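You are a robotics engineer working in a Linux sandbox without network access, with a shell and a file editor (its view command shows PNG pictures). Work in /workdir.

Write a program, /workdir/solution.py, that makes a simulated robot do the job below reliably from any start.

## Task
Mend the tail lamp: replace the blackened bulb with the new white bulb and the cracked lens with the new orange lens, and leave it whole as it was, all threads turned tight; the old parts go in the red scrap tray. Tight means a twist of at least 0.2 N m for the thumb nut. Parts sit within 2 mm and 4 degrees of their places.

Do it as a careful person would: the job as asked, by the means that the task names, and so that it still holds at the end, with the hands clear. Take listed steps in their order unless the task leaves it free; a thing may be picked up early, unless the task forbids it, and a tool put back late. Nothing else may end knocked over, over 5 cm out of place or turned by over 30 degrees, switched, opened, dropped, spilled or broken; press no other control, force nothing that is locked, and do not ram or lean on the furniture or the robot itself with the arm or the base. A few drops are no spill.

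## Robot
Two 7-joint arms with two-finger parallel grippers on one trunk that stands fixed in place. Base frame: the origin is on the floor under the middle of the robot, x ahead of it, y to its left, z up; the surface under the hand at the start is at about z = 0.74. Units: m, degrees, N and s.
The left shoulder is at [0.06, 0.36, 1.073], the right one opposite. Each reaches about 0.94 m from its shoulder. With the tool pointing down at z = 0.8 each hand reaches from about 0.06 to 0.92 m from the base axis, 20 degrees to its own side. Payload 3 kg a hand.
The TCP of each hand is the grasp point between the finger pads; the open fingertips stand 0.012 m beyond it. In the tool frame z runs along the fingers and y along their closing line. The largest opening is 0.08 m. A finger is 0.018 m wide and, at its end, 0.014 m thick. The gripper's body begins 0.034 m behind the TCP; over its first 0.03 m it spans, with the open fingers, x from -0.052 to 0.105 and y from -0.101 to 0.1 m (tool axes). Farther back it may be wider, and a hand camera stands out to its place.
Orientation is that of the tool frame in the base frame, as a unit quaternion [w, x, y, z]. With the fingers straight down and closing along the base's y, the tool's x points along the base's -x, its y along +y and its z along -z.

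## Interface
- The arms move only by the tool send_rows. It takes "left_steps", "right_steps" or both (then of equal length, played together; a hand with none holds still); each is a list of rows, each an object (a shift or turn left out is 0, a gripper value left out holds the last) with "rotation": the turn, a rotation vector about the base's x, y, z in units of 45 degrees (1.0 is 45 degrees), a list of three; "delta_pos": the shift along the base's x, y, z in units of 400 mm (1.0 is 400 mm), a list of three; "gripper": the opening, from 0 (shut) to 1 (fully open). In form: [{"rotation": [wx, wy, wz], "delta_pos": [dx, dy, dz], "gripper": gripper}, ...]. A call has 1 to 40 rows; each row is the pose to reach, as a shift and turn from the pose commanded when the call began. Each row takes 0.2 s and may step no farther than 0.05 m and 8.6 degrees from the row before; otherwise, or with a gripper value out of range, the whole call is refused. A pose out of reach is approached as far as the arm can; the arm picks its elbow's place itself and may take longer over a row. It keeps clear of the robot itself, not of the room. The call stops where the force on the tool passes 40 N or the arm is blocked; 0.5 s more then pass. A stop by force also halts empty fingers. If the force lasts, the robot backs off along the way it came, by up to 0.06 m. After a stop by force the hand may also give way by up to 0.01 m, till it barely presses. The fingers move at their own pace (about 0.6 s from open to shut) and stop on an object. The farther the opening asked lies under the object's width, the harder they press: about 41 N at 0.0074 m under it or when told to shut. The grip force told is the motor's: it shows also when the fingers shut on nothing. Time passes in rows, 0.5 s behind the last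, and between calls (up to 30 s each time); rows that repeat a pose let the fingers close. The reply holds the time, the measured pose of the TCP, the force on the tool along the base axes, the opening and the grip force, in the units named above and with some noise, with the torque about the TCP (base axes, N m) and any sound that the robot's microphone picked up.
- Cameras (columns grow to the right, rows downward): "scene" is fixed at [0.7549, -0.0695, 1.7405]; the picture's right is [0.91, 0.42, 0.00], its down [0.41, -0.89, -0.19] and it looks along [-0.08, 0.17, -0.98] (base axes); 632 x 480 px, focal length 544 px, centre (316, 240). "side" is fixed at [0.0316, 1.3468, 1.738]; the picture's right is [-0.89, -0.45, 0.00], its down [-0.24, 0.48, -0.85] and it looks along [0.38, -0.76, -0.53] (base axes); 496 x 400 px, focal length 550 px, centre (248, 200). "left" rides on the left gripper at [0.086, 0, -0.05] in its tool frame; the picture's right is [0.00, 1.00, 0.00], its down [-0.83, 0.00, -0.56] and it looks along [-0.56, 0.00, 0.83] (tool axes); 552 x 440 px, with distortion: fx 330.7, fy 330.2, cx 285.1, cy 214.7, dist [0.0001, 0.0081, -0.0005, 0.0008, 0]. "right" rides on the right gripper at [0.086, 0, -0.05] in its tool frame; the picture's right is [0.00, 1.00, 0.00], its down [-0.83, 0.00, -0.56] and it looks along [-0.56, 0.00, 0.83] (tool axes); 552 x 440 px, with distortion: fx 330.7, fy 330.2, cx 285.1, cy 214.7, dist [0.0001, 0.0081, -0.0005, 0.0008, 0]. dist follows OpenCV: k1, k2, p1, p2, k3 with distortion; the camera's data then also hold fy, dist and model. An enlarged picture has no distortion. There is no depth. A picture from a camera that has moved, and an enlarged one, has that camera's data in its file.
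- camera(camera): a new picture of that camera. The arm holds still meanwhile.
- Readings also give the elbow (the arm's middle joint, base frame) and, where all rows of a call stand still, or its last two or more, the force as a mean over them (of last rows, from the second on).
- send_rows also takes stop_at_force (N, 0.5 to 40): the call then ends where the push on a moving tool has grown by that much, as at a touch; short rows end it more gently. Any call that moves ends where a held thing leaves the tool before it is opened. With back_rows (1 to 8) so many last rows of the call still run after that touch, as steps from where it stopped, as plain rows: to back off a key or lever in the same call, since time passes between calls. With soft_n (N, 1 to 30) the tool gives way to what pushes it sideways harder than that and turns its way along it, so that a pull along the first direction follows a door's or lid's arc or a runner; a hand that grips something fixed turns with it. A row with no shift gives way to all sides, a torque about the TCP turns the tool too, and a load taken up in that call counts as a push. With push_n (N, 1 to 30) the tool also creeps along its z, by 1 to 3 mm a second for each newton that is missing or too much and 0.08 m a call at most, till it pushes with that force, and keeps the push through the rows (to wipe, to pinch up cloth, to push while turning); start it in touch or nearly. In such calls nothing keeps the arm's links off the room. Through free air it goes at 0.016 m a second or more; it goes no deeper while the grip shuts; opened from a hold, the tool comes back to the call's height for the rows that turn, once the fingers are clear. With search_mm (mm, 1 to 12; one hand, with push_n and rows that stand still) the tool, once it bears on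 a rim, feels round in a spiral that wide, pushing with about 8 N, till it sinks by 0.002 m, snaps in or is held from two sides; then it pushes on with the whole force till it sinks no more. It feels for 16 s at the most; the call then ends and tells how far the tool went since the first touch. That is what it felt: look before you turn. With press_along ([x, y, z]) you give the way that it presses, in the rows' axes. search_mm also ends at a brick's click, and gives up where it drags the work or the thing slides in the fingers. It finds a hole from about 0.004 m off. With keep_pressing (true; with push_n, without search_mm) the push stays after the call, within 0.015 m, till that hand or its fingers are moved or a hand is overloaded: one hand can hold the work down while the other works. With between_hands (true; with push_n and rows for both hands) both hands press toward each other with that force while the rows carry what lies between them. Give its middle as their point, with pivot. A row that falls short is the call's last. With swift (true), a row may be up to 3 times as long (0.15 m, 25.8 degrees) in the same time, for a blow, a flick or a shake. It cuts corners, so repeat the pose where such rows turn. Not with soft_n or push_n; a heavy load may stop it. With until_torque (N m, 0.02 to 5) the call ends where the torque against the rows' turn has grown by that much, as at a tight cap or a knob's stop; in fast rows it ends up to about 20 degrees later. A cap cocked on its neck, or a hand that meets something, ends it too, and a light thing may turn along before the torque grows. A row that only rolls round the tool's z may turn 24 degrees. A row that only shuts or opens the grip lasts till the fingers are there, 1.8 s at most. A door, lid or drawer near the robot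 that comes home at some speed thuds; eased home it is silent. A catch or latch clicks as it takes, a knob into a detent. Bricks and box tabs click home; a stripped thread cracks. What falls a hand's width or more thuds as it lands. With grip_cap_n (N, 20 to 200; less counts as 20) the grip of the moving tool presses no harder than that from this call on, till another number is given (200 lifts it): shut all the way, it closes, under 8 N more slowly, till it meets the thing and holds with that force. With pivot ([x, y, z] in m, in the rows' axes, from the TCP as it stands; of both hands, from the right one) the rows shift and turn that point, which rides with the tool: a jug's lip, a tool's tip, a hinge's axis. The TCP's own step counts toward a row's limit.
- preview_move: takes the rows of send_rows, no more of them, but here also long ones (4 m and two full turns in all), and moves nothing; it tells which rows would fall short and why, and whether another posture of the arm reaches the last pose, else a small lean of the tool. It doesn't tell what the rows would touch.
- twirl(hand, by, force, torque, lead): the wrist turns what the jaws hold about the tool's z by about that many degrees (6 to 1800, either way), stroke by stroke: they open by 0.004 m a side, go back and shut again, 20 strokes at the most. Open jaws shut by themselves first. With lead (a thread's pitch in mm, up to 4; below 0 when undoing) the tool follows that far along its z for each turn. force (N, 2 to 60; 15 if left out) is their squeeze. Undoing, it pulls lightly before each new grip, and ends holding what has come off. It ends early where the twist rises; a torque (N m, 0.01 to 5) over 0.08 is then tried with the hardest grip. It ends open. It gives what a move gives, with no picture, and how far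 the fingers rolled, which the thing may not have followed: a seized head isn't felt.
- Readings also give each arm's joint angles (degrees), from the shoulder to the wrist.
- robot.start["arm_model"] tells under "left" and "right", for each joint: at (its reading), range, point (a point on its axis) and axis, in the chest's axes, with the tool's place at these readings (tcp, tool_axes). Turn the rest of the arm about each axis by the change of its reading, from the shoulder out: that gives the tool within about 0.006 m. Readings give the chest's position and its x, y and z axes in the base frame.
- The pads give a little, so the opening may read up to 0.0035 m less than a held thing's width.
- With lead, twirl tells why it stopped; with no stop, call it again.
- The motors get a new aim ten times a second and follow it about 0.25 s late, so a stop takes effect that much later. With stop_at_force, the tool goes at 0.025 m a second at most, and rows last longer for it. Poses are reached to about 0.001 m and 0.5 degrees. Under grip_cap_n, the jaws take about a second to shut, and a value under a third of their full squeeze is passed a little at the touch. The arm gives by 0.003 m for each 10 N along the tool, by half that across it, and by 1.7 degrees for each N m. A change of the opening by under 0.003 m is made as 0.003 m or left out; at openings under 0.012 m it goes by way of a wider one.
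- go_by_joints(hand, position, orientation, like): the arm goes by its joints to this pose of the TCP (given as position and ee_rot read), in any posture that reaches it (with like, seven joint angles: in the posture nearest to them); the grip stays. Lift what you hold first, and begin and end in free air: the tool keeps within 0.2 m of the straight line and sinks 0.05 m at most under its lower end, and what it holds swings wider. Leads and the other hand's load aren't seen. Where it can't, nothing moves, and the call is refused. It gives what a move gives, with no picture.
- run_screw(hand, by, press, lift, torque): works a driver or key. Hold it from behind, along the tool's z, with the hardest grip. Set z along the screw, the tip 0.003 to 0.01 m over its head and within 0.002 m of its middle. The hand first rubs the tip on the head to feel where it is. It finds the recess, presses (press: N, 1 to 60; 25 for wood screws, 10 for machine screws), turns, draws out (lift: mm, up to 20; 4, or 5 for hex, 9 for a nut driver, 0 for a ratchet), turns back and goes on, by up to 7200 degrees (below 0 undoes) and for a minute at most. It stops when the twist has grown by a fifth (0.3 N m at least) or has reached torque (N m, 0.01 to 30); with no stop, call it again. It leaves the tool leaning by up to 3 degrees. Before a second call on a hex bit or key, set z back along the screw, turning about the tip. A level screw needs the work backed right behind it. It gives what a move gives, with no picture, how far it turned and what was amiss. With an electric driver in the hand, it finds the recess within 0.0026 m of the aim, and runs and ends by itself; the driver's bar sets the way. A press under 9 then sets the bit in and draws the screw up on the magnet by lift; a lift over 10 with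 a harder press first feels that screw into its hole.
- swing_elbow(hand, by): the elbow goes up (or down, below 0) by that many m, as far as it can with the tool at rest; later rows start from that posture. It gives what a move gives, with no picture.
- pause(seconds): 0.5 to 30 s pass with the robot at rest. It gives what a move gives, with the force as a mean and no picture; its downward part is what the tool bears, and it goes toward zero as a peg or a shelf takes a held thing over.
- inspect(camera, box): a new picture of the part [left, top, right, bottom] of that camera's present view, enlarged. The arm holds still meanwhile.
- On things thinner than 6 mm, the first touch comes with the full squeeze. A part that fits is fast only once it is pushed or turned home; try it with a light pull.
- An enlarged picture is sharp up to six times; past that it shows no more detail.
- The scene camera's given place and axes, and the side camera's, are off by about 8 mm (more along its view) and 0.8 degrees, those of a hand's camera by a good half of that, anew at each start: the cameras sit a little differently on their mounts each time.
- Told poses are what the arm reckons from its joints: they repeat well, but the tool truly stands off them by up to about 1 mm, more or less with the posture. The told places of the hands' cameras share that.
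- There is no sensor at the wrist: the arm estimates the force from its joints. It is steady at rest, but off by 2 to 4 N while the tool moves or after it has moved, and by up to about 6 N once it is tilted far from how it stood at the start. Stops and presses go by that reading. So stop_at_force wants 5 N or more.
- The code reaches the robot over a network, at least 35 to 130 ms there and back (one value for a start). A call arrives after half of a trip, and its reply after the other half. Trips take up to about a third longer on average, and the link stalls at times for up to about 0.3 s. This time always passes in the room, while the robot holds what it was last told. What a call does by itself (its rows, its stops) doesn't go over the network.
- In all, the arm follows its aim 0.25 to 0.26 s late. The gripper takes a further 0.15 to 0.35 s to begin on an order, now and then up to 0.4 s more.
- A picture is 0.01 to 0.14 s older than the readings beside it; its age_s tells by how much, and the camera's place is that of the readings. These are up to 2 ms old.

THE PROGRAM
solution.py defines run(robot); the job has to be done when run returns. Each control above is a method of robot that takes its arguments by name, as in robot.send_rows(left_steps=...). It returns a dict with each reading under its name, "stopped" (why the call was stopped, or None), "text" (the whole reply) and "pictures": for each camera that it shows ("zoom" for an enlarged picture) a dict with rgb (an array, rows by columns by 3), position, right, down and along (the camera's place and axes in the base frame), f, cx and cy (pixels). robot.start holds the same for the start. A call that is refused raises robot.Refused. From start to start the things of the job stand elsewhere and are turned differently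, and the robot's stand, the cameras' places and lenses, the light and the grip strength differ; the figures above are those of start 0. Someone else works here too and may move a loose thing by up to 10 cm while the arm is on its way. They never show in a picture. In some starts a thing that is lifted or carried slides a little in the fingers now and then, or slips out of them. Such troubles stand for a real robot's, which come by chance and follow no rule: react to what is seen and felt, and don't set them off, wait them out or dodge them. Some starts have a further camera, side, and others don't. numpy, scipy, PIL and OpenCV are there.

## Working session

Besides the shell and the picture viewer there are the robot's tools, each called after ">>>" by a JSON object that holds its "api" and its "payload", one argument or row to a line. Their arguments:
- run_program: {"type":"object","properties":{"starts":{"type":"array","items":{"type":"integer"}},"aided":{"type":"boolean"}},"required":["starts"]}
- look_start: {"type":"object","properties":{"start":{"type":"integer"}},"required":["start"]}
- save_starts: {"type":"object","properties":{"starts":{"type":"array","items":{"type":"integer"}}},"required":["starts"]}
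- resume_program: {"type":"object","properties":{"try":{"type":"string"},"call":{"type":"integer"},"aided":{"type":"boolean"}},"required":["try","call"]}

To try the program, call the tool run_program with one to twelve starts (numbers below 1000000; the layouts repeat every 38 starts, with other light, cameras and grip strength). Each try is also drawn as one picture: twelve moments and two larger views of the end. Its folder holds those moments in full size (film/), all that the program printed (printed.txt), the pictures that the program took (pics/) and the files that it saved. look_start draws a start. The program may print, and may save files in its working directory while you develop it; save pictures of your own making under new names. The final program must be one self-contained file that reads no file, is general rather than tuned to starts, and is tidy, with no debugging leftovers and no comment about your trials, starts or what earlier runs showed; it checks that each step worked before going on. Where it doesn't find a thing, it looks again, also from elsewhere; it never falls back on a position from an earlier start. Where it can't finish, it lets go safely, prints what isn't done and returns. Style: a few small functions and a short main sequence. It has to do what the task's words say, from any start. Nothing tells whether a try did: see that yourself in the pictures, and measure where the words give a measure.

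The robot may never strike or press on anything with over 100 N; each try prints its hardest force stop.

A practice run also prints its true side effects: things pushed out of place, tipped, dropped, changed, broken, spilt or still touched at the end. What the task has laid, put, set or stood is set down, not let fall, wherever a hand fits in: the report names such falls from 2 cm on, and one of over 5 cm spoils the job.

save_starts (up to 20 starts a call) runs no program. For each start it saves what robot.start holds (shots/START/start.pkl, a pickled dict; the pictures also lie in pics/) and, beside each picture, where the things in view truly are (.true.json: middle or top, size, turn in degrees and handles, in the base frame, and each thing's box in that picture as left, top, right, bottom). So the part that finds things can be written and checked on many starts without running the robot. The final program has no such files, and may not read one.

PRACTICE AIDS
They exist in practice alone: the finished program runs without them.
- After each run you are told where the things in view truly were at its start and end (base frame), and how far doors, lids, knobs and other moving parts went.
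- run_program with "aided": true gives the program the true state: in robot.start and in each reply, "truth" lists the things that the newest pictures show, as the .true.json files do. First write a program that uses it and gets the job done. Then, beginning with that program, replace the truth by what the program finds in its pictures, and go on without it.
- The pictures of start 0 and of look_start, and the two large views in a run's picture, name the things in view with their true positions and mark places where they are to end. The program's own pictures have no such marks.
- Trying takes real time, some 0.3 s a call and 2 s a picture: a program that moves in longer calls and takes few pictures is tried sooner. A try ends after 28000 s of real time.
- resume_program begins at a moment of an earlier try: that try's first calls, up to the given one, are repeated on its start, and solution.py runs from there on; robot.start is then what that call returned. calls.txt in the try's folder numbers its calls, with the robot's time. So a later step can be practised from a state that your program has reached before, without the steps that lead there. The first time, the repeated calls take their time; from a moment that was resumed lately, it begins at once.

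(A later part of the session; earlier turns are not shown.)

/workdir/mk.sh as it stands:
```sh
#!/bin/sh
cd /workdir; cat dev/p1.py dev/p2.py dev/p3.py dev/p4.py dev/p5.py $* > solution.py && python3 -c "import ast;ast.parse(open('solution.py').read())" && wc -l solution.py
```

```bash
cd /workdir && sed -n 262,312p dev/p4.py; cat dev/dbg.py dev/x8.py res.sh; ls runs | tail -20; ls runs/*068* | head -50
```

```text
        if not len(spots):
            return best
        views = [self.look_down(hand, spots.mean(0), hand.along(self.lamp) + angle, 0.9) for angle in (-50, 50)]
        for spot in spots[share(views, colour, spots[:, None] + marks) > 0.4]:
            pose, _, matched = fit(views, shape.solids, pose_at(spot, self.lamp[3]), [0.004, 0.004, 0.004, 0, 3, 3])
            score = matched * share(views, colour, placed(marks, pose)) * (pose[2] > lowest - 0.005)
            if score > best[0]:
                best = score, np.r_[at(pose, max(pose[2], lowest)), pose[3:]], shape
        if best[0] and part in self.bulbs:
            colour, marks = part.shapes[1].turning_marks[0]
            best[1][3] = max(self.lamp[3] + np.arange(0, 360, 10),
                             key=lambda yaw: share(views, colour, placed(marks, pose_at(best[1], yaw))))
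        for shape in part.shapes[1:] if best[0] and part in self.nuts else ():
            pose, matched = best_fit(views, shape, pose_at(at(best[1], lowest + shape.rest)))
            best = (matched, pose, shape) if matched > max(best[0] + 0.1, 0.7) else best
        return best

    def landings(self, views, last):
        """Where the fallen bezel may lie, each with the pictures to fit it by first: as seen, or leaning on a thing."""
        for view, height in product(views, (0.005, 0.025)):
            rough = find([view], FALLEN_BEZEL, last, 0.12, TABLE + height)
            for x in LENSES if rough is not None else ():
                yield [view], pose_at(placed([x, 0, 0], rough), either_way(rough[3], last[3]))
        lamp = pose_at(self.lamp, either_way(self.lamp[3], last[3]))
        on_lamp = [(lamp, 0.0, FACE, 0), *((lamp, -0.0003 * roll, 0.047, roll) for roll in range(-45, 46, 15))]
        for foot, side, z, roll in [*on_lamp, *product([last], (0.0, -0.015, 0.015), (0.016, 0.055), (0, -35, 35))]:
            yield views, np.r_[placed([0, side, z], foot), foot[3], roll * unit(foot[3])[:2]]

    def search_askew(self, part):
        """Looks from two sides for the bezel, however it lies; returns its match, pose and shape."""
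        hand, slack, best = self.left, [0.01, 0.01, 0.01, 6, 8, 8], (0.0, None, BEZEL)
        views = [self.look_down(hand, part.pose, hand.along(self.lamp) + angle, 0.97) for angle in (-50, 50)]
        for first_views, pose in self.landings(views, part.pose):
            for seen in (first_views, views, views):
                pose, _, matched = fit(seen, BEZEL.solids, pose, slack, reaches=(24, 16, 12, 8, 5, 3, 2, 2))
                best = (matched, pose, BEZEL) if matched > best[0] and seen is views else best
            if best[0] > 0.9:
                break
        return best

    def observe(self, hand, part):
        """A close look at a part; tells whether it lies where it was thought to."""
        if part.place == "astray":
            return True
        view, before, shape = self.look(hand), part.pose, part.shape
        if part.place == "lamp":
            if not self.track(view):
                self.see_lamp(hand)
            part.pose = self.seat_of(part)
        elif not (self.measure([view], part, before, 0.015) or self.measure([view], part, before)):
            self.locate(hand, part)


# ================================================================ development logging
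import sys as _sys, time as _time, pickle as _pickle
np.set_printoptions(precision=4, suppress=True, linewidth=220)
_S = {'truth': {}, 'pic': 0, 'bench': None, 'n': 0}
def _t(): return '%6.1f' % _S['bench'].left.readings['time']
def _truth(reply):
    for t in reply.get('truth') or []:
        if 'centre' in t:
            k = t['name']
            if 'nut' in k:
                _S['truth'].setdefault('nuts', []); _S['truth']['nuts'] = [x for x in reply['truth'] if 'nut' in x['name'] and 'centre' in x]
            else: _S['truth'][k] = t
_send = Hand.send
def send(self, rows, **o):
    who = _sys._getframe(1); names = []
    while who and len(names) < 4: names.append(who.f_code.co_name); who = who.f_back
    names = [n for n in names if n not in ('follow', 'send', 'send2')][:3]
    try:
        r = _send(self, rows, **o); return r
    finally:
        r = self.readings
        st = (r.get('stopped') or '')
        if st or o or names[0] not in ('go', 'travel') or 'short' in r['text']:
            print(_t(), '#%d' % _S['n'], self.name[0], '<'.join(names), self.pos, np.round(self.stance, 1), 'F', r[self.name + '_force'], 'Tz', r[self.name + '_ft_torque'][2], 'w', self.opening, 'j3 %d' % r[self.name + '_joint angles'][2],
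              st[:70], [l for l in r['text'].split('\n') if l.startswith(('heard', 'the left tool went')) or 'short' in l] or '')
Hand.send = send
_picture = Hand.picture
def picture(self):
    r = self.robot.camera(camera=self.name); _truth(r)
    _S.setdefault('log', []).append(dict(n=_S['n'], hand=self.name, pos=self.pos, quat=self.rot.as_quat(), w=self.opening, mount=self.mount.copy(), gain=self.gain, truth=r.get('truth'),
        lamp=_S['bench'].lamp, places=[(p.place, p.pose, p.shapes.index(p.shape)) for p in _S['bench'].parts], load=None if self.load is None else (_S['bench'].parts.index(self.load), self.hang, self.load_turn.as_quat())))
    _pickle.dump(_S['log'], open('log.pkl', 'wb'))
    if self.load is not None:
        ts = [t for t in r.get('truth') or [] if t['name'] == _TN.get(self.load.name, self.load.name) and 'centre' in t]
        if ts:
            t = min(ts, key=lambda t: np.linalg.norm(t['centre'] - self.pos))
            print(_t(), '   held', self.load.name, 'true offset', np.round(1000 * self.rot.inv().apply(t['centre'] - self.pos), 1), 'hang', np.round(self.hang * 1000, 1), 'yaw', t['yaw'], round(self.stance[0]), 'tilt', t['tilt'])
    return r['pictures'][self.name]
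Hand.picture = picture
_fit = fit
def fit(views, solids, pose, slack, *a, **k):
    out = _fit(views, solids, pose, slack, *a, **k)
    fr = _sys._getframe(1)
    if fr.f_code.co_name in ('best_fit', 'search_lamp', 'search_askew'): return out
    return _note(fr, pose, out, a)
_best = best_fit
def best_fit(views, shape, pose):
    out = _best(views, shape, pose); _note(_sys._getframe(1), pose, (out[0], None, out[1]), ()); return out
_TN = {'lamp': 'tail lamp body', 'new lens': 'orange lens', 'new bulb': 'white bulb', 'bezel': 'chrome bezel', 'scrap tray': 'red scrap tray'}
def _note(fr, pose, out, a):
    who = fr.f_code.co_name
    part = fr.f_locals.get('part'); name = part.name if part else 'lamp'
    tn = {'lamp': 'tail lamp body', 'new lens': 'orange lens', 'new bulb': 'white bulb', 'bezel': 'chrome bezel', 'scrap tray': 'red scrap tray'}.get(name, name)
    t = _S['truth'].get(tn)
    if 'nut' in tn and _S['truth'].get('nuts'): t = min(_S['truth']['nuts'], key=lambda t: apart(t['centre'], out[0]))
    print(_t(), '#%d' % _S['n'], '   fit', who, name, out[0][:3], np.round(out[0][3:], 1), 'm %.2f' % out[2], 'moved', np.round((out[0] - pose)[:3] * 1000, 1),
          ('ERR', np.round((out[0][:2] - t['centre'][:2]) * 1000, 1).tolist(), t['centre'][2], t['yaw'], t['tilt']) if t else '', out[1] if a else '')
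    return out
_init = Bench.__init__
class _Counted:
    def __init__(s, robot): s._r = robot; s.start = dict(robot.start); s.Refused = robot.Refused
    def __getattr__(s, k):
        f = getattr(s._r, k)
        def g(**o):
            _S['calls'] += 1; r = f(**o); _S['n'] = _S['calls']
            if k == 'go_by_joints': print(_t(), '#%d' % _S['n'], 'by joints', o['hand'], _S['bench'].left.readings[o['hand'] + '_joint angles'], '->', r[o['hand'] + '_joint angles'], r['stopped'])
            return r
        return g
_S['calls'] = 0
def init(self, robot):
    robot = _Counted(robot)
    if 'resume' in _S:
        _S['calls'] = _S['resume_call']; robot.start = robot.pause(seconds=0.5)
    _init(self, robot); _S['bench'] = self
    if 'resume' in _S:
        s = _pickle.loads(_S['resume']); _S['skip'] = s['step']
        self.room.bare = np.unpackbits(s['room'])[:self.room.bare.size].reshape(self.room.SIZE).astype(bool); self.lamp, self.lamp_home = s['lamp'], s['home']; self.work_place = s['lamp'].copy() if s['step'] > 1 else None
        for p, (place, pose, lying) in zip(self.parts + [self.tray], s['parts']): p.place, p.pose, p.shape = place, pose, p.shapes[int(lying)]
        for h, (gain, mount) in zip(self.hands, s['hands']): h.gain, h.mount = gain, mount
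Bench.__init__ = init
_attempt = attempt
def attempt(bench, task, step, *a):
    print('=====', _t(), '#%d' % _S['n'], step.__name__, [getattr(x, 'name', x) for x in a])
    n = _S['n'] = _S['calls']
    robots = [h.robot for h in bench.hands]
    state = dict(room=np.packbits(bench.room.bare), lamp=bench.lamp, home=bench.lamp_home, parts=[(p.place, p.pose, p.shapes.index(p.shape)) for p in bench.parts + [bench.tray]],
                 hands=[(h.gain, h.mount) for h in bench.hands], step=_S.get('step', 0))
    _pickle.dump(state, open('state_%02d_%d.pkl' % (state['step'], n), 'wb'))
    _S['step'] = state['step'] + 1
    if _S['step'] > _S.get('last', 99) + 1 and step.__name__ != 'clear_hands': return False
    if _S['step'] <= _S.get('skip', 0): return True
    return _attempt(bench, task, step, *a)
import builtins as _b
def print(*a, **k):
    with open('log.txt', 'a') as f:
        _b.print(*a, file=f)
        if isinstance(a[0], str) and a[0].startswith(('Trying', 'FORCED', 'Not done', 'The tail')): _b.print(*a)
        if isinstance(a[0], str) and a[0].startswith('Trying') and not isinstance(_sys.exc_info()[1], Trouble):
            import traceback; _b.print('CRASH', traceback.format_exc(), file=f); _b.print('CRASH')
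_plan = Bench.plan
def plan(self, hand, spots, stances, opening, heights):
    im = np.uint8(np.clip(heights * 2500, 0, 255))[::-1, ::-1]
    try:
        r = _plan(self, hand, spots, stances, opening, heights); print(_t(), '   plan', _sys._getframe(1).f_code.co_name, r[0], round(r[1], 1), r[2]); return r
    except Trouble:
        cv2.imwrite('heights%d.png' % _S['n'], im); raise
Bench.plan = plan
_wp = work_pose
def work_pose(bench):
    cv2.imwrite('heights.png', np.uint8(np.clip(bench.heights() * 2500, 0, 255))[::-1, ::-1])
    g = _wp(bench); print('   work pose', bench.lamp, '->', g); return g

def _nut_truth(near):
    return min(_S['truth'].get('nuts') or [dict(centre=[0, 0, 0], yaw=0, tilt=0)], key=lambda t: apart(t['centre'], near))
_sl8 = Bench.search_lamp
def search_lamp(self, part):
    r = _sl8(self, part); t = _nut_truth(part.pose)
    print('SEARCHED search_lamp', part.name, round(r[0], 2), r[1], 'true', t['centre'], t['yaw'], t['tilt'], '#%d' % _S['n'], 'shape', r[2].tilt,
          'LOC', np.round(1000 * turn(-self.lamp[3]).apply(t['centre'] - self.lamp[:3]))); return r
Bench.search_lamp = search_lamp
_bh = Bench.best_hold
def best_hold(self, hand, part):
    r = _bh(self, hand, part); print('HOLD', r, part.pose); return r
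Bench.best_hold = best_hold
_print8 = print
def print(*a, **k):
    if isinstance(a[0], str) and a[0].startswith('Trying'): return _print8(' ' + a[0]) if isinstance(_sys.exc_info()[1], Trouble) else _print8(*a)
    _print8(*a, **k)
def trial(bench, nut, todo, rng):
    hand = bench.left
    unscrew(bench, nut)
    bench.see_lamp(hand); bench.fetch(nut)
    if not todo:
        return bench.park(hand)
    todo.pop()
    yaw = hand.along(bench.lamp)
    p = bench.on_lamp(*nut.seat) - attitude(yaw).apply(hand.hang) + rng.uniform(0.026, 0.04) * UP
    way = unit(rng.uniform(0, 360)); d = rng.uniform(0.002, 0.008) if rng.random() < 0.45 else rng.uniform(0.008, 0.03)
    v = 0.0 if d < 0.008 else rng.uniform(0, 0.012)
    bench.travel(hand, p + (d - 3 * v) * way, yaw); hand.settle(at(p + (d - 3 * v) * way, hand.pos[2]), yaw)
    hand.load = None
    hand.send([(v * k * way, np.zeros(3), 0.036) for k in range(1, 6)])
    nut.lose(hand.pos); print('dropped', nut.name, round(d, 3), round(v, 3), '#%d' % _S['n'])
    raise Trouble('DROP')
def run(robot):
    bench = Bench(robot); rng = np.random.default_rng(int(abs(np.array(robot.start['left_position'])).sum() * 1e5) + _S.get('seed', 0))
    attempt(bench, 'survey', survey); attempt(bench, 'draw', draw_lamp_near)
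    nut = bench.nuts[rng.integers(2)]; attempt(bench, 'unscrew', unscrew, nut); done = 0
    for k in range(8):
        if not attempt(bench, 'trial', trial, nut, [1], rng): break
        done += 1
    attempt(bench, "clear the hands", clear_hands)
    _b.print('recovered', done, 'of', min(done + 1, 8))
#!/bin/sh
# res.sh RUN STEP [LAST] [DROP]
cd /workdir; f=$(ls runs/$1/state_$(printf %02d $2)_*.pkl | tail -1); n=$(basename $f .pkl | cut -d_ -f3)
python3 -c "
print('_S[\"resume\"] =',repr(open('$f','rb').read())); print('_S[\"resume_call\"] =',$n); print('_S[\"last\"] =',${3:-99}); print('_S[\"drop\"] =',${4:-None}); print('_S[\"dropped\"] = set()')" > tmp/res.py
./mk.sh dev/dbg.py dev/x3.py tmp/res.py; echo "resume $1 at call $n"
061_start3028
061_start3031
061_start3034
061_start3037
062_start3010
063_start3010
064_start3010
065_start3010
066_start3010
067_start3010
068_start2283
068_start2286
068_start2289
068_start2292
068_start2295
068_start2298
068_start2301
068_start2304
068_start2307
068_start2310
runs/068_start2283:
calls.txt
film.png
heights.png
log.pkl
log.txt
printed.txt
solution.py
state_00_0.pkl
state_01_34.pkl
state_02_49.pkl
state_03_93.pkl
state_04_165.pkl
state_05_202.pkl
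state_06_300.pkl
state_07_388.pkl
state_08_454.pkl
state_09_526.pkl
state_10_590.pkl
state_11_641.pkl

runs/068_start2286:
calls.txt
film.png
heights.png
log.pkl
log.txt
printed.txt
solution.py
state_00_0.pkl
state_01_34.pkl
state_02_49.pkl
state_03_81.pkl
state_04_120.pkl
state_05_208.pkl

runs/068_start2289:
calls.txt
film.png
heights.png
log.pkl
log.txt
printed.txt
solution.py
state_00_0.pkl
state_01_35.pkl
state_02_48.pkl
state_03_75.pkl
state_04_172.pkl
state_05_257.pkl
```

```bash
cd /workdir && ./mk.sh && awk 'length>120' solution.py && cp solution.py clean_v5.py && python3 -m pyflakes solution.py 2>/dev/null; grep -n "HOLD\|SEARCHED\|Trying\|dropped" runs/068_start2286/log.txt | tail -22 | cut -c1-220
```

```text
1625 solution.py
61: Trying to trial: DROP
65:SEARCHED search_lamp thumb nut 0.0 None true [0.791, 0.075, 0.747] -124.0 0 #102 shape 0 LOC [-125.   68.    7.]
95:dropped thumb nut 0.013 0.007 #134
96: Trying to trial: DROP
103:SEARCHED search_lamp thumb nut 0.86 [  0.7323   0.0768   0.781  140.7182   0.       0.    ] true [0.73, 0.078, 0.788] -72.0 43 #141 shape 43 LOC [-102.   11.   48.]
104:HOLD Hold(along=0.0, angle=180, width=0.0242, opening=0.034, rise=0.0, upright=False) [  0.7323   0.0768   0.781  140.7182   0.       0.    ]
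107: Trying to trial: the hand met something on its way to the thumb nut
114:SEARCHED search_lamp thumb nut 0.84 [  0.7321   0.0758   0.781  136.8161   0.       0.    ] true [0.73, 0.078, 0.789] -72.0 43 #153 shape 43 LOC [-102.   11.   49.]
115:HOLD Hold(along=0.0, angle=0, width=0.0242, opening=0.034, rise=0.0, upright=False) [  0.7321   0.0758   0.781  136.8161   0.       0.    ]
118: Trying to trial: the hand met something on its way to the thumb nut
125:SEARCHED search_lamp thumb nut 0.79 [  0.7311   0.0762   0.781  134.8559   0.       0.    ] true [0.729, 0.078, 0.789] -72.0 43 #164 shape 43 LOC [-101.   10.   49.]
126:HOLD Hold(along=0.0, angle=180, width=0.0242, opening=0.034, rise=0.0, upright=False) [  0.7311   0.0762   0.781  134.8559   0.       0.    ]
129: Trying to trial: the hand met something on its way to the thumb nut
136:SEARCHED search_lamp thumb nut 0.77 [  0.7308   0.0754   0.781  136.4741   0.       0.    ] true [0.729, 0.077, 0.789] -72.0 43 #177 shape 43 LOC [-100.   11.   49.]
137:HOLD Hold(along=0.0, angle=0, width=0.0242, opening=0.034, rise=0.0, upright=False) [  0.7308   0.0754   0.781  136.4741   0.       0.    ]
140: Trying to trial: the hand met something on its way to the thumb nut
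147:SEARCHED search_lamp thumb nut 0.86 [  0.7307   0.075    0.781  139.2556   0.       0.    ] true [0.728, 0.077, 0.788] -72.0 43 #190 shape 43 LOC [-100.   10.   48.]
148:HOLD Hold(along=0.0, angle=180, width=0.0242, opening=0.034, rise=0.0, upright=False) [  0.7307   0.075    0.781  139.2556   0.       0.    ]
151: Trying to trial: the hand met something on its way to the thumb nut
158:SEARCHED search_lamp thumb nut 0.81 [  0.7307   0.0744   0.781  138.6586   0.       0.    ] true [0.729, 0.076, 0.789] -72.0 43 #203 shape 43 LOC [-100.   11.   49.]
159:HOLD Hold(along=0.0, angle=0, width=0.0242, opening=0.034, rise=0.0, upright=False) [  0.7307   0.0744   0.781  138.6586   0.       0.    ]
162: Trying to trial: the hand met something on its way to the thumb nut
```

>>> {"api": "run_program", "payload": {
  "starts": [4000,4003,4006,4009,4012,4015,4018,4021,4024,4027,4030,4033]
}}

```text
start 4000: the program ran to its end; ended at 722 s after 334 calls; force stops 0; side effects: none; picture: runs/069_start4000/film.png
truly, at the start (base frame, m): tail lamp body middle [0.773, 0.022, 0.766], turned -55.0 degrees; orange lens middle [0.599, 0.258, 0.76], turned 151.0 degrees; red lens middle [0.773, 0.022, 0.782], turned -55.0 degrees; white lens middle [0.809, -0.029, 0.782], turned -55.0 degrees; chrome bezel middle [0.773, 0.022, 0.773], turned -55.0 degrees; white bulb middle [0.672, 0.247, 0.751], turned 52.0 degrees; thumb nut middle [0.713, 0.109, 0.786], turned -55.0 degrees; thumb nut middle [0.834, -0.066, 0.786], turned -55.0 degrees; cracked lens middle [0.738, 0.073, 0.782], turned -55.0 degrees; red scrap tray inside top [0.77, -0.255, 0.744], turned -90.0 degrees; drilled block middle [0.79, 0.335, 0.749], turned -90.0 degrees; red scrap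 tray middle [0.77, -0.255, 0.755], turned -90.0 degrees
truly, at the end (base frame, m): tail lamp body middle [0.667, 0.069, 0.766], turned -65.0 degrees; orange lens middle [0.599, 0.258, 0.76], turned 151.0 degrees; red lens middle [0.668, 0.068, 0.782], turned -65.0 degrees; white lens middle [0.694, 0.012, 0.782], turned -65.0 degrees; chrome bezel middle [0.644, 0.43, 0.745], turned -116.0 degrees; white bulb middle [0.672, 0.247, 0.751], turned 52.0 degrees; thumb nut middle [0.674, 0.325, 0.747], turned 92.0 degrees; thumb nut middle [0.615, -0.11, 0.747], turned -97.0 degrees; blackened bulb middle [0.641, 0.125, 0.768], turned -65.0 degrees; cracked lens middle [0.77, -0.241, 0.764], turned 0.0 degrees; red scrap tray inside top [0.77, -0.255, 0.744], turned -90.0 degrees
Trying to scrap the cracked lens: the scrap tray isn't to be seen
Trying to scrap the cracked lens: the scrap tray isn't to be seen
Trying to scrap the cracked lens: the cracked lens isn't to be seen
Trying to scrap the cracked lens: the cracked lens isn't to be seen
Trying to scrap the cracked lens: the scrap tray isn't to be seen
Trying to scrap the cracked lens: the cracked lens isn't to be seen
Trying to scrap the cracked lens: the cracked lens isn't to be seen
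Not done: scrap the cracked lens; loosen the blackened bulb; scrap the blackened bulb; fit the new bulb; fit the new lens; put the bezel back; screw a thumb nut tight; screw a thumb nut tight; put the lamp back

start 4003: the program ran to its end; ended at 666 s after 313 calls; force stops 0; side effects: none; picture: runs/069_start4003/film.png
truly, at the start (base frame, m): tail lamp body middle [0.814, 0.099, 0.766], turned -102.0 degrees; orange lens middle [0.708, 0.304, 0.76], turned -3.0 degrees; red lens middle [0.814, 0.099, 0.782], turned -102.0 degrees; white lens middle [0.802, 0.039, 0.782], turned -102.0 degrees; chrome bezel middle [0.814, 0.099, 0.773], turned -102.0 degrees; white bulb middle [0.785, 0.278, 0.751], turned -99.0 degrees; thumb nut middle [0.836, 0.203, 0.786], turned -102.0 degrees; thumb nut middle [0.793, -0.004, 0.786], turned -102.0 degrees; cracked lens middle [0.827, 0.16, 0.782], turned -102.0 degrees; red scrap tray inside top [0.82, -0.155, 0.744], turned -90.0 degrees; red scrap tray middle [0.82, -0.155, 0.755], turned -90.0 degrees
truly, at the end (base frame, m): tail lamp body middle [0.664, 0.027, 0.766], turned -97.0 degrees; orange lens middle [0.708, 0.304, 0.76], turned -3.0 degrees; red lens middle [0.664, 0.027, 0.782], turned -97.0 degrees; white lens middle [0.656, -0.034, 0.782], turned -97.0 degrees; chrome bezel middle [0.674, 0.536, 0.745], turned -122.0 degrees; white bulb middle [0.713, 0.438, 0.751], turned -98.0 degrees; thumb nut middle [0.676, 0.236, 0.747], turned -75.0 degrees; thumb nut middle [0.66, 0.369, 0.747], turned -74.0 degrees; blackened bulb middle [0.671, 0.089, 0.768], turned -97.0 degrees; cracked lens middle [0.816, -0.126, 0.764], turned -161.0 degrees; red scrap tray inside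 top [0.82, -0.155, 0.744], turned -90.0 degrees
Trying to scrap the cracked lens: the scrap tray isn't to be seen
Trying to scrap the cracked lens: the scrap tray isn't to be seen
Trying to scrap the cracked lens: the scrap tray isn't to be seen
Trying to scrap the cracked lens: the scrap tray isn't to be seen
Trying to scrap the cracked lens: the scrap tray isn't to be seen
Trying to scrap the cracked lens: the scrap tray isn't to be seen
Trying to scrap the cracked lens: the scrap tray isn't to be seen
Not done: scrap the cracked lens; loosen the blackened bulb; scrap the blackened bulb; fit the new bulb; fit the new lens; put the bezel back; screw a thumb nut tight; screw a thumb nut tight; put the lamp back

start 4006: the program ran to its end; ended at 657 s after 307 calls; force stops 0; side effects: none; picture: runs/069_start4006/film.png
truly, at the start (base frame, m): tail lamp body middle [0.745, 0.054, 0.766], turned -66.0 degrees; orange lens middle [0.602, 0.271, 0.76], turned 162.0 degrees; red lens middle [0.745, 0.054, 0.782], turned -66.0 degrees; white lens middle [0.77, -0.003, 0.782], turned -66.0 degrees; chrome bezel middle [0.745, 0.054, 0.773], turned -66.0 degrees; white bulb middle [0.535, 0.413, 0.751], turned -82.0 degrees; thumb nut middle [0.702, 0.15, 0.786], turned -66.0 degrees; thumb nut middle [0.788, -0.043, 0.786], turned -66.0 degrees; cracked lens middle [0.72, 0.11, 0.782], turned -66.0 degrees; red scrap tray inside top [0.72, -0.205, 0.744], turned -90.0 degrees; red scrap tray middle [0.72, -0.205, 0.755], turned -90.0 degrees; drilled block middle [0.74, 0.385, 0.749], turned -90.0 degrees
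truly, at the end (base frame, m): tail lamp body middle [0.659, 0.066, 0.766], turned -66.0 degrees; orange lens middle [0.602, 0.271, 0.76], turned 162.0 degrees; red lens middle [0.659, 0.066, 0.782], turned -66.0 degrees; white lens middle [0.685, 0.01, 0.782], turned -66.0 degrees; chrome bezel middle [0.615, 0.475, 0.745], turned -65.0 degrees; white bulb middle [0.535, 0.413, 0.751], turned -82.0 degrees; thumb nut middle [0.585, 0.34, 0.747], turned -114.0 degrees; thumb nut middle [0.569, -0.036, 0.747], turned -7.0 degrees; blackened bulb middle [0.634, 0.123, 0.768], turned -66.0 degrees; cracked lens middle [0.72, -0.22, 0.764], turned 0.0 degrees; red scrap tray inside top [0.72, -0.205, 0.744], turned -90.0 degrees; drilled block middle [0.74, 0.385, 0.749], turned -90.0 degrees
Trying to scrap the cracked lens: the scrap tray isn't to be seen
Trying to scrap the cracked lens: the scrap tray isn't to be seen
Trying to scrap the cracked lens: the scrap tray isn't to be seen
Trying to scrap the cracked lens: the scrap tray isn't to be seen
Trying to scrap the cracked lens: the scrap tray isn't to be seen
Trying to scrap the cracked lens: the scrap tray isn't to be seen
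Trying to scrap the cracked lens: the scrap tray isn't to be seen
Not done: scrap the cracked lens; loosen the blackened bulb; scrap the blackened bulb; fit the new bulb; fit the new lens; put the bezel back; screw a thumb nut tight; screw a thumb nut tight; put the lamp back

start 4009: the program ran to its end; ended at 1089 s after 506 calls; force stops 0; side effects: none; picture: runs/069_start4009/film.png
truly, at the start (base frame, m): tail lamp body middle [0.715, 0.007, 0.766], turned -65.0 degrees; orange lens middle [0.549, 0.045, 0.76], turned -142.0 degrees; red lens middle [0.715, 0.007, 0.782], turned -65.0 degrees; white lens middle [0.742, -0.049, 0.782], turned -65.0 degrees; chrome bezel middle [0.715, 0.007, 0.773], turned -65.0 degrees; white bulb middle [0.593, 0.325, 0.751], turned 7.0 degrees; thumb nut middle [0.67, 0.103, 0.786], turned -65.0 degrees; thumb nut middle [0.76, -0.089, 0.786], turned -65.0 degrees; cracked lens middle [0.689, 0.063, 0.782], turned -65.0 degrees; red scrap tray inside top [0.67, -0.255, 0.744], turned -90.0 degrees; red scrap tray middle [0.67, -0.255, 0.755], turned -90.0 degrees; drilled block middle [0.69, 0.335, 0.749], turned -90.0 degrees
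truly, at the end (base frame, m): tail lamp body middle [0.713, 0.008, 0.766], turned -65.0 degrees; orange lens middle [0.687, 0.064, 0.782], turned -117.0 degrees; red lens middle [0.713, 0.008, 0.782], turned -66.0 degrees; white lens middle [0.739, -0.048, 0.782], turned -66.0 degrees; chrome bezel middle [0.712, 0.008, 0.773], turned -65.0 degrees; white bulb middle [0.687, 0.064, 0.768], turned -37.0 degrees; thumb nut middle [0.669, 0.104, 0.786], turned 112.0 degrees; thumb nut middle [0.758, -0.089, 0.786], turned -96.0 degrees; blackened bulb middle [0.686, -0.3, 0.766], turned -90.0 degrees; cracked lens middle [0.671, -0.24, 0.764], turned 0.0 degrees; red scrap tray inside top [0.67, -0.255, 0.744], turned -90.0 degrees; drilled block middle [0.69, 0.335, 0.749], turned -90.0 degrees; red scrap tray middle [0.67, -0.255, 0.755], turned -90.0 degrees
The tail lamp is mended.

start 4012: the program ran to its end; ended at 660 s after 303 calls; force stops 0; side effects: none; picture: runs/069_start4012/film.png
truly, at the start (base frame, m): tail lamp body middle [0.703, 0.143, 0.766], turned -114.0 degrees; orange lens middle [0.689, 0.482, 0.76], turned -156.0 degrees; red lens middle [0.703, 0.143, 0.782], turned -114.0 degrees; white lens middle [0.678, 0.086, 0.782], turned -114.0 degrees; chrome bezel middle [0.703, 0.143, 0.773], turned -114.0 degrees; white bulb middle [0.843, 0.285, 0.751], turned -24.0 degrees; thumb nut middle [0.746, 0.24, 0.786], turned -114.0 degrees; thumb nut middle [0.66, 0.046, 0.786], turned -114.0 degrees; cracked lens middle [0.728, 0.2, 0.782], turned -114.0 degrees; red scrap tray inside top [0.77, -0.155, 0.744], turned -90.0 degrees; red scrap tray middle [0.77, -0.155, 0.755], turned -90.0 degrees; drilled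 block middle [0.79, 0.435, 0.749], turned -90.0 degrees
truly, at the end (base frame, m): tail lamp body middle [0.627, 0.072, 0.766], turned -99.0 degrees; orange lens middle [0.689, 0.482, 0.76], turned -156.0 degrees; red lens middle [0.627, 0.072, 0.782], turned -98.0 degrees; white lens middle [0.618, 0.01, 0.782], turned -98.0 degrees; chrome bezel middle [0.677, 0.385, 0.745], turned -48.0 degrees; white bulb middle [0.843, 0.285, 0.751], turned -24.0 degrees; thumb nut middle [0.645, 0.281, 0.747], turned -31.0 degrees; thumb nut middle [0.616, 0.34, 0.747], turned -3.0 degrees; blackened bulb middle [0.636, 0.133, 0.768], turned -99.0 degrees; cracked lens middle [0.769, -0.171, 0.764], turned 1.0 degrees; red scrap tray inside top [0.77, -0.155, 0.744], turned -90.0 degrees
Trying to scrap the cracked lens: the scrap tray isn't to be seen
Trying to scrap the cracked lens: the scrap tray isn't to be seen
Trying to scrap the cracked lens: the scrap tray isn't to be seen
Trying to scrap the cracked lens: the scrap tray isn't to be seen
Trying to scrap the cracked lens: the scrap tray isn't to be seen
Trying to scrap the cracked lens: the scrap tray isn't to be seen
Trying to scrap the cracked lens: the scrap tray isn't to be seen
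Not done: scrap the cracked lens; loosen the blackened bulb; scrap the blackened bulb; fit the new bulb; fit the new lens; put the bezel back; screw a thumb nut tight; screw a thumb nut tight; put the lamp back

start 4015: the program ran to its end; ended at 612 s after 286 calls; force stops 0; side effects: none; picture: runs/069_start4015/film.png
truly, at the start (base frame, m): tail lamp body middle [0.641, 0.075, 0.766], turned -99.0 degrees; orange lens middle [0.605, 0.342, 0.76], turned 42.0 degrees; red lens middle [0.641, 0.075, 0.782], turned -99.0 degrees; white lens middle [0.631, 0.014, 0.782], turned -99.0 degrees; chrome bezel middle [0.641, 0.075, 0.773], turned -99.0 degrees; white bulb middle [0.688, 0.26, 0.751], turned 102.0 degrees; thumb nut middle [0.657, 0.18, 0.786], turned -99.0 degrees; thumb nut middle [0.624, -0.029, 0.786], turned -99.0 degrees; cracked lens middle [0.651, 0.136, 0.782], turned -99.0 degrees; red scrap tray inside top [0.72, -0.155, 0.744], turned -90.0 degrees; red scrap tray middle [0.72, -0.155, 0.755], turned -90.0 degrees; drilled block middle [0.74, 0.435, 0.749], turned -90.0 degrees
truly, at the end (base frame, m): tail lamp body middle [0.642, 0.077, 0.766], turned -99.0 degrees; orange lens middle [0.605, 0.342, 0.76], turned 42.0 degrees; red lens middle [0.643, 0.077, 0.782], turned -99.0 degrees; white lens middle [0.633, 0.015, 0.782], turned -99.0 degrees; chrome bezel middle [0.629, 0.518, 0.745], turned -99.0 degrees; white bulb middle [0.688, 0.26, 0.751], turned 102.0 degrees; thumb nut middle [0.569, 0.264, 0.747], turned -7.0 degrees; thumb nut middle [0.569, -0.141, 0.747], turned 38.0 degrees; blackened bulb middle [0.652, 0.138, 0.768], turned -99.0 degrees; cracked lens middle [0.719, -0.17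, 0.764], turned 0.0 degrees; red scrap tray inside top [0.72, -0.155, 0.744], turned -90.0 degrees; drilled block middle [0.74, 0.435, 0.749], turned -90.0 degrees
Trying to scrap the cracked lens: the scrap tray isn't to be seen
Trying to scrap the cracked lens: the scrap tray isn't to be seen
Trying to scrap the cracked lens: the scrap tray isn't to be seen
Trying to scrap the cracked lens: the scrap tray isn't to be seen
Trying to scrap the cracked lens: the scrap tray isn't to be seen
Trying to scrap the cracked lens: the scrap tray isn't to be seen
Trying to scrap the cracked lens: the scrap tray isn't to be seen
Not done: scrap the cracked lens; loosen the blackened bulb; scrap the blackened bulb; fit the new bulb; fit the new lens; put the bezel back; screw a thumb nut tight; screw a thumb nut tight; put the lamp back

start 4018: the program ran to its end; ended at 985 s after 457 calls; force stops 0; side effects: none; picture: runs/069_start4018/film.png
truly, at the start (base frame, m): tail lamp body middle [0.571, -0.009, 0.766], turned -80.0 degrees; orange lens middle [0.459, 0.349, 0.76], turned 19.0 degrees; red lens middle [0.571, -0.009, 0.782], turned -80.0 degrees; white lens middle [0.582, -0.07, 0.782], turned -80.0 degrees; chrome bezel middle [0.571, -0.009, 0.773], turned -80.0 degrees; white bulb middle [0.538, 0.274, 0.751], turned 2.0 degrees; thumb nut middle [0.553, 0.095, 0.786], turned -80.0 degrees; thumb nut middle [0.589, -0.114, 0.786], turned -80.0 degrees; cracked lens middle [0.56, 0.052, 0.782], turned -80.0 degrees; red scrap tray inside top [0.62, -0.255, 0.744], turned -90.0 degrees; red scrap tray middle [0.62, -0.255, 0.755], turned -90.0 degrees; drilled block middle [0.64, 0.335, 0.749], turned -90.0 degrees
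truly, at the end (base frame, m): tail lamp body middle [0.57, -0.008, 0.766], turned -80.0 degrees; orange lens middle [0.559, 0.053, 0.782], turned 21.0 degrees; red lens middle [0.569, -0.008, 0.782], turned -82.0 degrees; white lens middle [0.581, -0.07, 0.782], turned -79.0 degrees; chrome bezel middle [0.569, -0.009, 0.773], turned -80.0 degrees; white bulb middle [0.559, 0.053, 0.768], turned -120.0 degrees; thumb nut middle [0.551, 0.096, 0.786], turned 161.0 degrees; thumb nut middle [0.588, -0.113, 0.786], turned -81.0 degrees; blackened bulb middle [0.612, -0.301, 0.766], turned -89.0 degrees; cracked lens middle [0.619, -0.241, 0.764], turned 0.0 degrees; red scrap tray inside top [0.62, -0.255, 0.744], turned -90.0 degrees; drilled block middle [0.64, 0.335, 0.749], turned -90.0 degrees; red scrap tray middle [0.62, -0.255, 0.755], turned -90.0 degrees
The tail lamp is mended.

start 4021: the program ran to its end; ended at 653 s after 308 calls; force stops 0; side effects: none; picture: runs/069_start4021/film.png
truly, at the start (base frame, m): tail lamp body middle [0.764, 0.102, 0.766], turned -111.0 degrees; orange lens middle [0.605, 0.353, 0.76], turned 45.0 degrees; red lens middle [0.764, 0.102, 0.782], turned -111.0 degrees; white lens middle [0.742, 0.044, 0.782], turned -111.0 degrees; chrome bezel middle [0.764, 0.102, 0.773], turned -111.0 degrees; white bulb middle [0.919, 0.183, 0.751], turned -9.0 degrees; thumb nut middle [0.802, 0.201, 0.786], turned -111.0 degrees; thumb nut middle [0.726, 0.003, 0.786], turned -111.0 degrees; cracked lens middle [0.786, 0.16, 0.782], turned -111.0 degrees; red scrap tray inside top [0.77, -0.155, 0.744], turned -90.0 degrees; red scrap tray middle [0.77, -0.155, 0.755], turned -90.0 degrees
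truly, at the end (base frame, m): tail lamp body middle [0.664, 0.018, 0.766], turned -112.0 degrees; orange lens middle [0.605, 0.353, 0.76], turned 45.0 degrees; red lens middle [0.665, 0.017, 0.782], turned -111.0 degrees; white lens middle [0.642, -0.04, 0.782], turned -112.0 degrees; chrome bezel middle [0.69, 0.429, 0.745], turned -86.0 degrees; white bulb middle [0.919, 0.183, 0.751], turned -9.0 degrees; thumb nut middle [0.676, 0.235, 0.747], turned -112.0 degrees; thumb nut middle [0.615, 0.221, 0.747], turned -63.0 degrees; blackened bulb middle [0.687, 0.075, 0.768], turned -112.0 degrees; cracked lens middle [0.77, -0.17, 0.764], turned 0.0 degrees; red scrap tray inside top [0.77, -0.155, 0.744], turned -90.0 degrees
Trying to scrap the cracked lens: the scrap tray isn't to be seen
Trying to scrap the cracked lens: the scrap tray isn't to be seen
Trying to scrap the cracked lens: the scrap tray isn't to be seen
Trying to scrap the cracked lens: the scrap tray isn't to be seen
Trying to scrap the cracked lens: the scrap tray isn't to be seen
Trying to scrap the cracked lens: the scrap tray isn't to be seen
Trying to scrap the cracked lens: the scrap tray isn't to be seen
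Not done: scrap the cracked lens; loosen the blackened bulb; scrap the blackened bulb; fit the new bulb; fit the new lens; put the bezel back; screw a thumb nut tight; screw a thumb nut tight; put the lamp back

start 4024: the program ran to its end; ended at 627 s after 293 calls; force stops 0; side effects: none; picture: runs/069_start4024/film.png
truly, at the start (base frame, m): tail lamp body middle [0.573, 0.174, 0.766], turned -23.0 degrees; orange lens middle [0.477, 0.408, 0.76], turned 125.0 degrees; red lens middle [0.574, 0.174, 0.782], turned -23.0 degrees; white lens middle [0.63, 0.15, 0.782], turned -23.0 degrees; chrome bezel middle [0.574, 0.174, 0.773], turned -23.0 degrees; white bulb middle [0.536, 0.348, 0.751], turned -135.0 degrees; thumb nut middle [0.476, 0.216, 0.786], turned -23.0 degrees; thumb nut middle [0.671, 0.132, 0.786], turned -23.0 degrees; cracked lens middle [0.517, 0.198, 0.782], turned -23.0 degrees; red scrap tray inside top [0.62, -0.155, 0.744], turned -90.0 degrees; red scrap tray middle [0.62, -0.155, 0.755], turned -90.0 degrees; drilled block middle [0.596, 0.414, 0.749], turned -91.0 degrees
truly, at the end (base frame, m): tail lamp body middle [0.57, 0.158, 0.766], turned -65.0 degrees; orange lens middle [0.477, 0.408, 0.76], turned 125.0 degrees; red lens middle [0.569, 0.158, 0.782], turned -65.0 degrees; white lens middle [0.595, 0.101, 0.782], turned -66.0 degrees; chrome bezel middle [0.705, 0.46, 0.745], turned -65.0 degrees; white bulb middle [0.536, 0.348, 0.751], turned -135.0 degrees; thumb nut middle [0.69, 0.325, 0.747], turned 47.0 degrees; thumb nut middle [0.465, -0.035, 0.747], turned -31.0 degrees; blackened bulb middle [0.544, 0.214, 0.768], turned -65.0 degrees; cracked lens middle [0.618, -0.17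, 0.764], turned 1.0 degrees; red scrap tray inside top [0.62, -0.155, 0.744], turned -90.0 degrees; drilled block middle [0.596, 0.414, 0.749], turned -91.0 degrees
Trying to scrap the cracked lens: the scrap tray isn't to be seen
Trying to scrap the cracked lens: the scrap tray isn't to be seen
Trying to scrap the cracked lens: the scrap tray isn't to be seen
Trying to scrap the cracked lens: the scrap tray isn't to be seen
Trying to scrap the cracked lens: the scrap tray isn't to be seen
Trying to scrap the cracked lens: the scrap tray isn't to be seen
Trying to scrap the cracked lens: the scrap tray isn't to be seen
Not done: scrap the cracked lens; loosen the blackened bulb; scrap the blackened bulb; fit the new bulb; fit the new lens; put the bezel back; screw a thumb nut tight; screw a thumb nut tight; put the lamp back

start 4027: the program ran to its end; ended at 1043 s after 479 calls; force stops 0; side effects: none; picture: runs/069_start4027/film.png
truly, at the start (base frame, m): tail lamp body middle [0.67, 0.042, 0.766], turned -76.0 degrees; orange lens middle [0.651, 0.3, 0.76], turned 168.0 degrees; red lens middle [0.67, 0.042, 0.782], turned -76.0 degrees; white lens middle [0.685, -0.018, 0.782], turned -76.0 degrees; chrome bezel middle [0.67, 0.042, 0.773], turned -76.0 degrees; white bulb middle [0.713, 0.419, 0.751], turned 71.0 degrees; thumb nut middle [0.643, 0.145, 0.786], turned -76.0 degrees; thumb nut middle [0.696, -0.06, 0.786], turned -76.0 degrees; cracked lens middle [0.654, 0.102, 0.782], turned -76.0 degrees; red scrap tray inside top [0.854, 0.092, 0.744], turned -164.0 degrees; drilled block middle [0.84, 0.335, 0.749], turned -90.0 degrees
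truly, at the end (base frame, m): tail lamp body middle [0.671, 0.039, 0.766], turned -76.0 degrees; orange lens middle [0.656, 0.1, 0.782], turned 160.0 degrees; red lens middle [0.671, 0.04, 0.782], turned -81.0 degrees; white lens middle [0.686, -0.021, 0.782], turned -75.0 degrees; chrome bezel middle [0.67, 0.04, 0.773], turned -76.0 degrees; white bulb middle [0.656, 0.1, 0.768], turned -152.0 degrees; thumb nut middle [0.646, 0.142, 0.786], turned 136.0 degrees; thumb nut middle [0.696, -0.064, 0.786], turned -128.0 degrees; blackened bulb middle [0.882, 0.128, 0.755], turned 34.0 degrees; cracked lens middle [0.825, 0.086, 0.764], turned -20.0 degrees; red scrap tray inside top [0.854, 0.092, 0.744], turned -164.0 degrees
The tail lamp is mended.

start 4030: the program ran to its end; ended at 669 s after 299 calls; force stops 0; side effects: none; picture: runs/069_start4030/film.png
truly, at the start (base frame, m): tail lamp body middle [0.794, 0.091, 0.766], turned -126.0 degrees; orange lens middle [0.601, 0.226, 0.76], turned -26.0 degrees; red lens middle [0.794, 0.091, 0.782], turned -126.0 degrees; white lens middle [0.758, 0.041, 0.782], turned -126.0 degrees; chrome bezel middle [0.794, 0.091, 0.773], turned -126.0 degrees; white bulb middle [0.878, 0.296, 0.751], turned 28.0 degrees; thumb nut middle [0.856, 0.177, 0.786], turned -126.0 degrees; thumb nut middle [0.733, 0.005, 0.786], turned -126.0 degrees; cracked lens middle [0.83, 0.142, 0.782], turned -126.0 degrees; red scrap tray inside top [0.793, -0.136, 0.744], turned 5.0 degrees; red scrap tray middle [0.793, -0.136, 0.755], turned 5.0 degrees; drilled block middle [0.79, 0.335, 0.749], turned -90.0 degrees
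truly, at the end (base frame, m): tail lamp body middle [0.66, 0.017, 0.766], turned -114.0 degrees; orange lens middle [0.589, 0.134, 0.76], turned -20.0 degrees; red lens middle [0.661, 0.016, 0.782], turned -114.0 degrees; white lens middle [0.635, -0.04, 0.782], turned -114.0 degrees; chrome bezel middle [0.69, 0.399, 0.745], turned -89.0 degrees; white bulb middle [0.878, 0.296, 0.751], turned 28.0 degrees; thumb nut middle [0.69, 0.236, 0.747], turned -104.0 degrees; thumb nut middle [0.615, 0.31, 0.747], turned -124.0 degrees; blackened bulb middle [0.686, 0.073, 0.768], turned -114.0 degrees; cracked lens middle [0.792, -0.138, 0.764], turned -85.0 degrees; red scrap tray inside top [0.793, -0.136, 0.744], turned 5.0 degrees
Trying to scrap the cracked lens: the scrap tray isn't to be seen
Trying to scrap the cracked lens: the scrap tray isn't to be seen
Trying to scrap the cracked lens: the scrap tray isn't to be seen
Trying to scrap the cracked lens: the scrap tray isn't to be seen
Trying to scrap the cracked lens: the scrap tray isn't to be seen
Trying to scrap the cracked lens: the scrap tray isn't to be seen
Trying to scrap the cracked lens: the scrap tray isn't to be seen
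Not done: scrap the cracked lens; loosen the blackened bulb; scrap the blackened bulb; fit the new bulb; fit the new lens; put the bezel back; screw a thumb nut tight; screw a thumb nut tight; put the lamp back

start 4033: the program ran to its end; ended at 631 s after 295 calls; force stops 0; side effects: none; picture: runs/069_start4033/film.png
truly, at the start (base frame, m): tail lamp body middle [0.73, 0.115, 0.766], turned -144.0 degrees; orange lens middle [0.628, 0.443, 0.76], turned 79.0 degrees; red lens middle [0.73, 0.115, 0.782], turned -144.0 degrees; white lens middle [0.68, 0.078, 0.782], turned -144.0 degrees; chrome bezel middle [0.73, 0.115, 0.773], turned -144.0 degrees; white bulb middle [0.618, 0.286, 0.751], turned -52.0 degrees; thumb nut middle [0.815, 0.178, 0.786], turned -144.0 degrees; thumb nut middle [0.644, 0.052, 0.786], turned -144.0 degrees; cracked lens middle [0.78, 0.152, 0.782], turned -144.0 degrees; red scrap tray inside top [0.72, -0.155, 0.744], turned -90.0 degrees; red scrap tray middle [0.72, -0.155, 0.755], turned -90.0 degrees; drilled block middle [0.74, 0.435, 0.749], turned -90.0 degrees
truly, at the end (base frame, m): tail lamp body middle [0.64, 0.039, 0.766], turned -114.0 degrees; orange lens middle [0.628, 0.443, 0.76], turned 79.0 degrees; red lens middle [0.639, 0.04, 0.782], turned -114.0 degrees; white lens middle [0.614, -0.017, 0.782], turned -115.0 degrees; chrome bezel middle [0.571, 0.537, 0.745], turned -115.0 degrees; white bulb middle [0.618, 0.286, 0.751], turned -52.0 degrees; thumb nut middle [0.691, 0.234, 0.747], turned 69.0 degrees; thumb nut middle [0.57, 0.206, 0.747], turned 3.0 degrees; blackened bulb middle [0.666, 0.096, 0.768], turned -114.0 degrees; cracked lens middle [0.721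, -0.171, 0.764], turned 0.0 degrees; red scrap tray inside top [0.72, -0.155, 0.744], turned -90.0 degrees; drilled block middle [0.74, 0.435, 0.749], turned -90.0 degrees
Trying to scrap the cracked lens: the scrap tray isn't to be seen
Trying to scrap the cracked lens: the scrap tray isn't to be seen
Trying to scrap the cracked lens: the scrap tray isn't to be seen
Trying to scrap the cracked lens: the scrap tray isn't to be seen
Trying to scrap the cracked lens: the scrap tray isn't to be seen
Trying to scrap the cracked lens: the scrap tray isn't to be seen
Trying to scrap the cracked lens: the scrap tray isn't to be seen
Not done: scrap the cracked lens; loosen the blackened bulb; scrap the blackened bulb; fit the new bulb; fit the new lens; put the bezel back; screw a thumb nut tight; screw a thumb nut tight; put the lamp back
```

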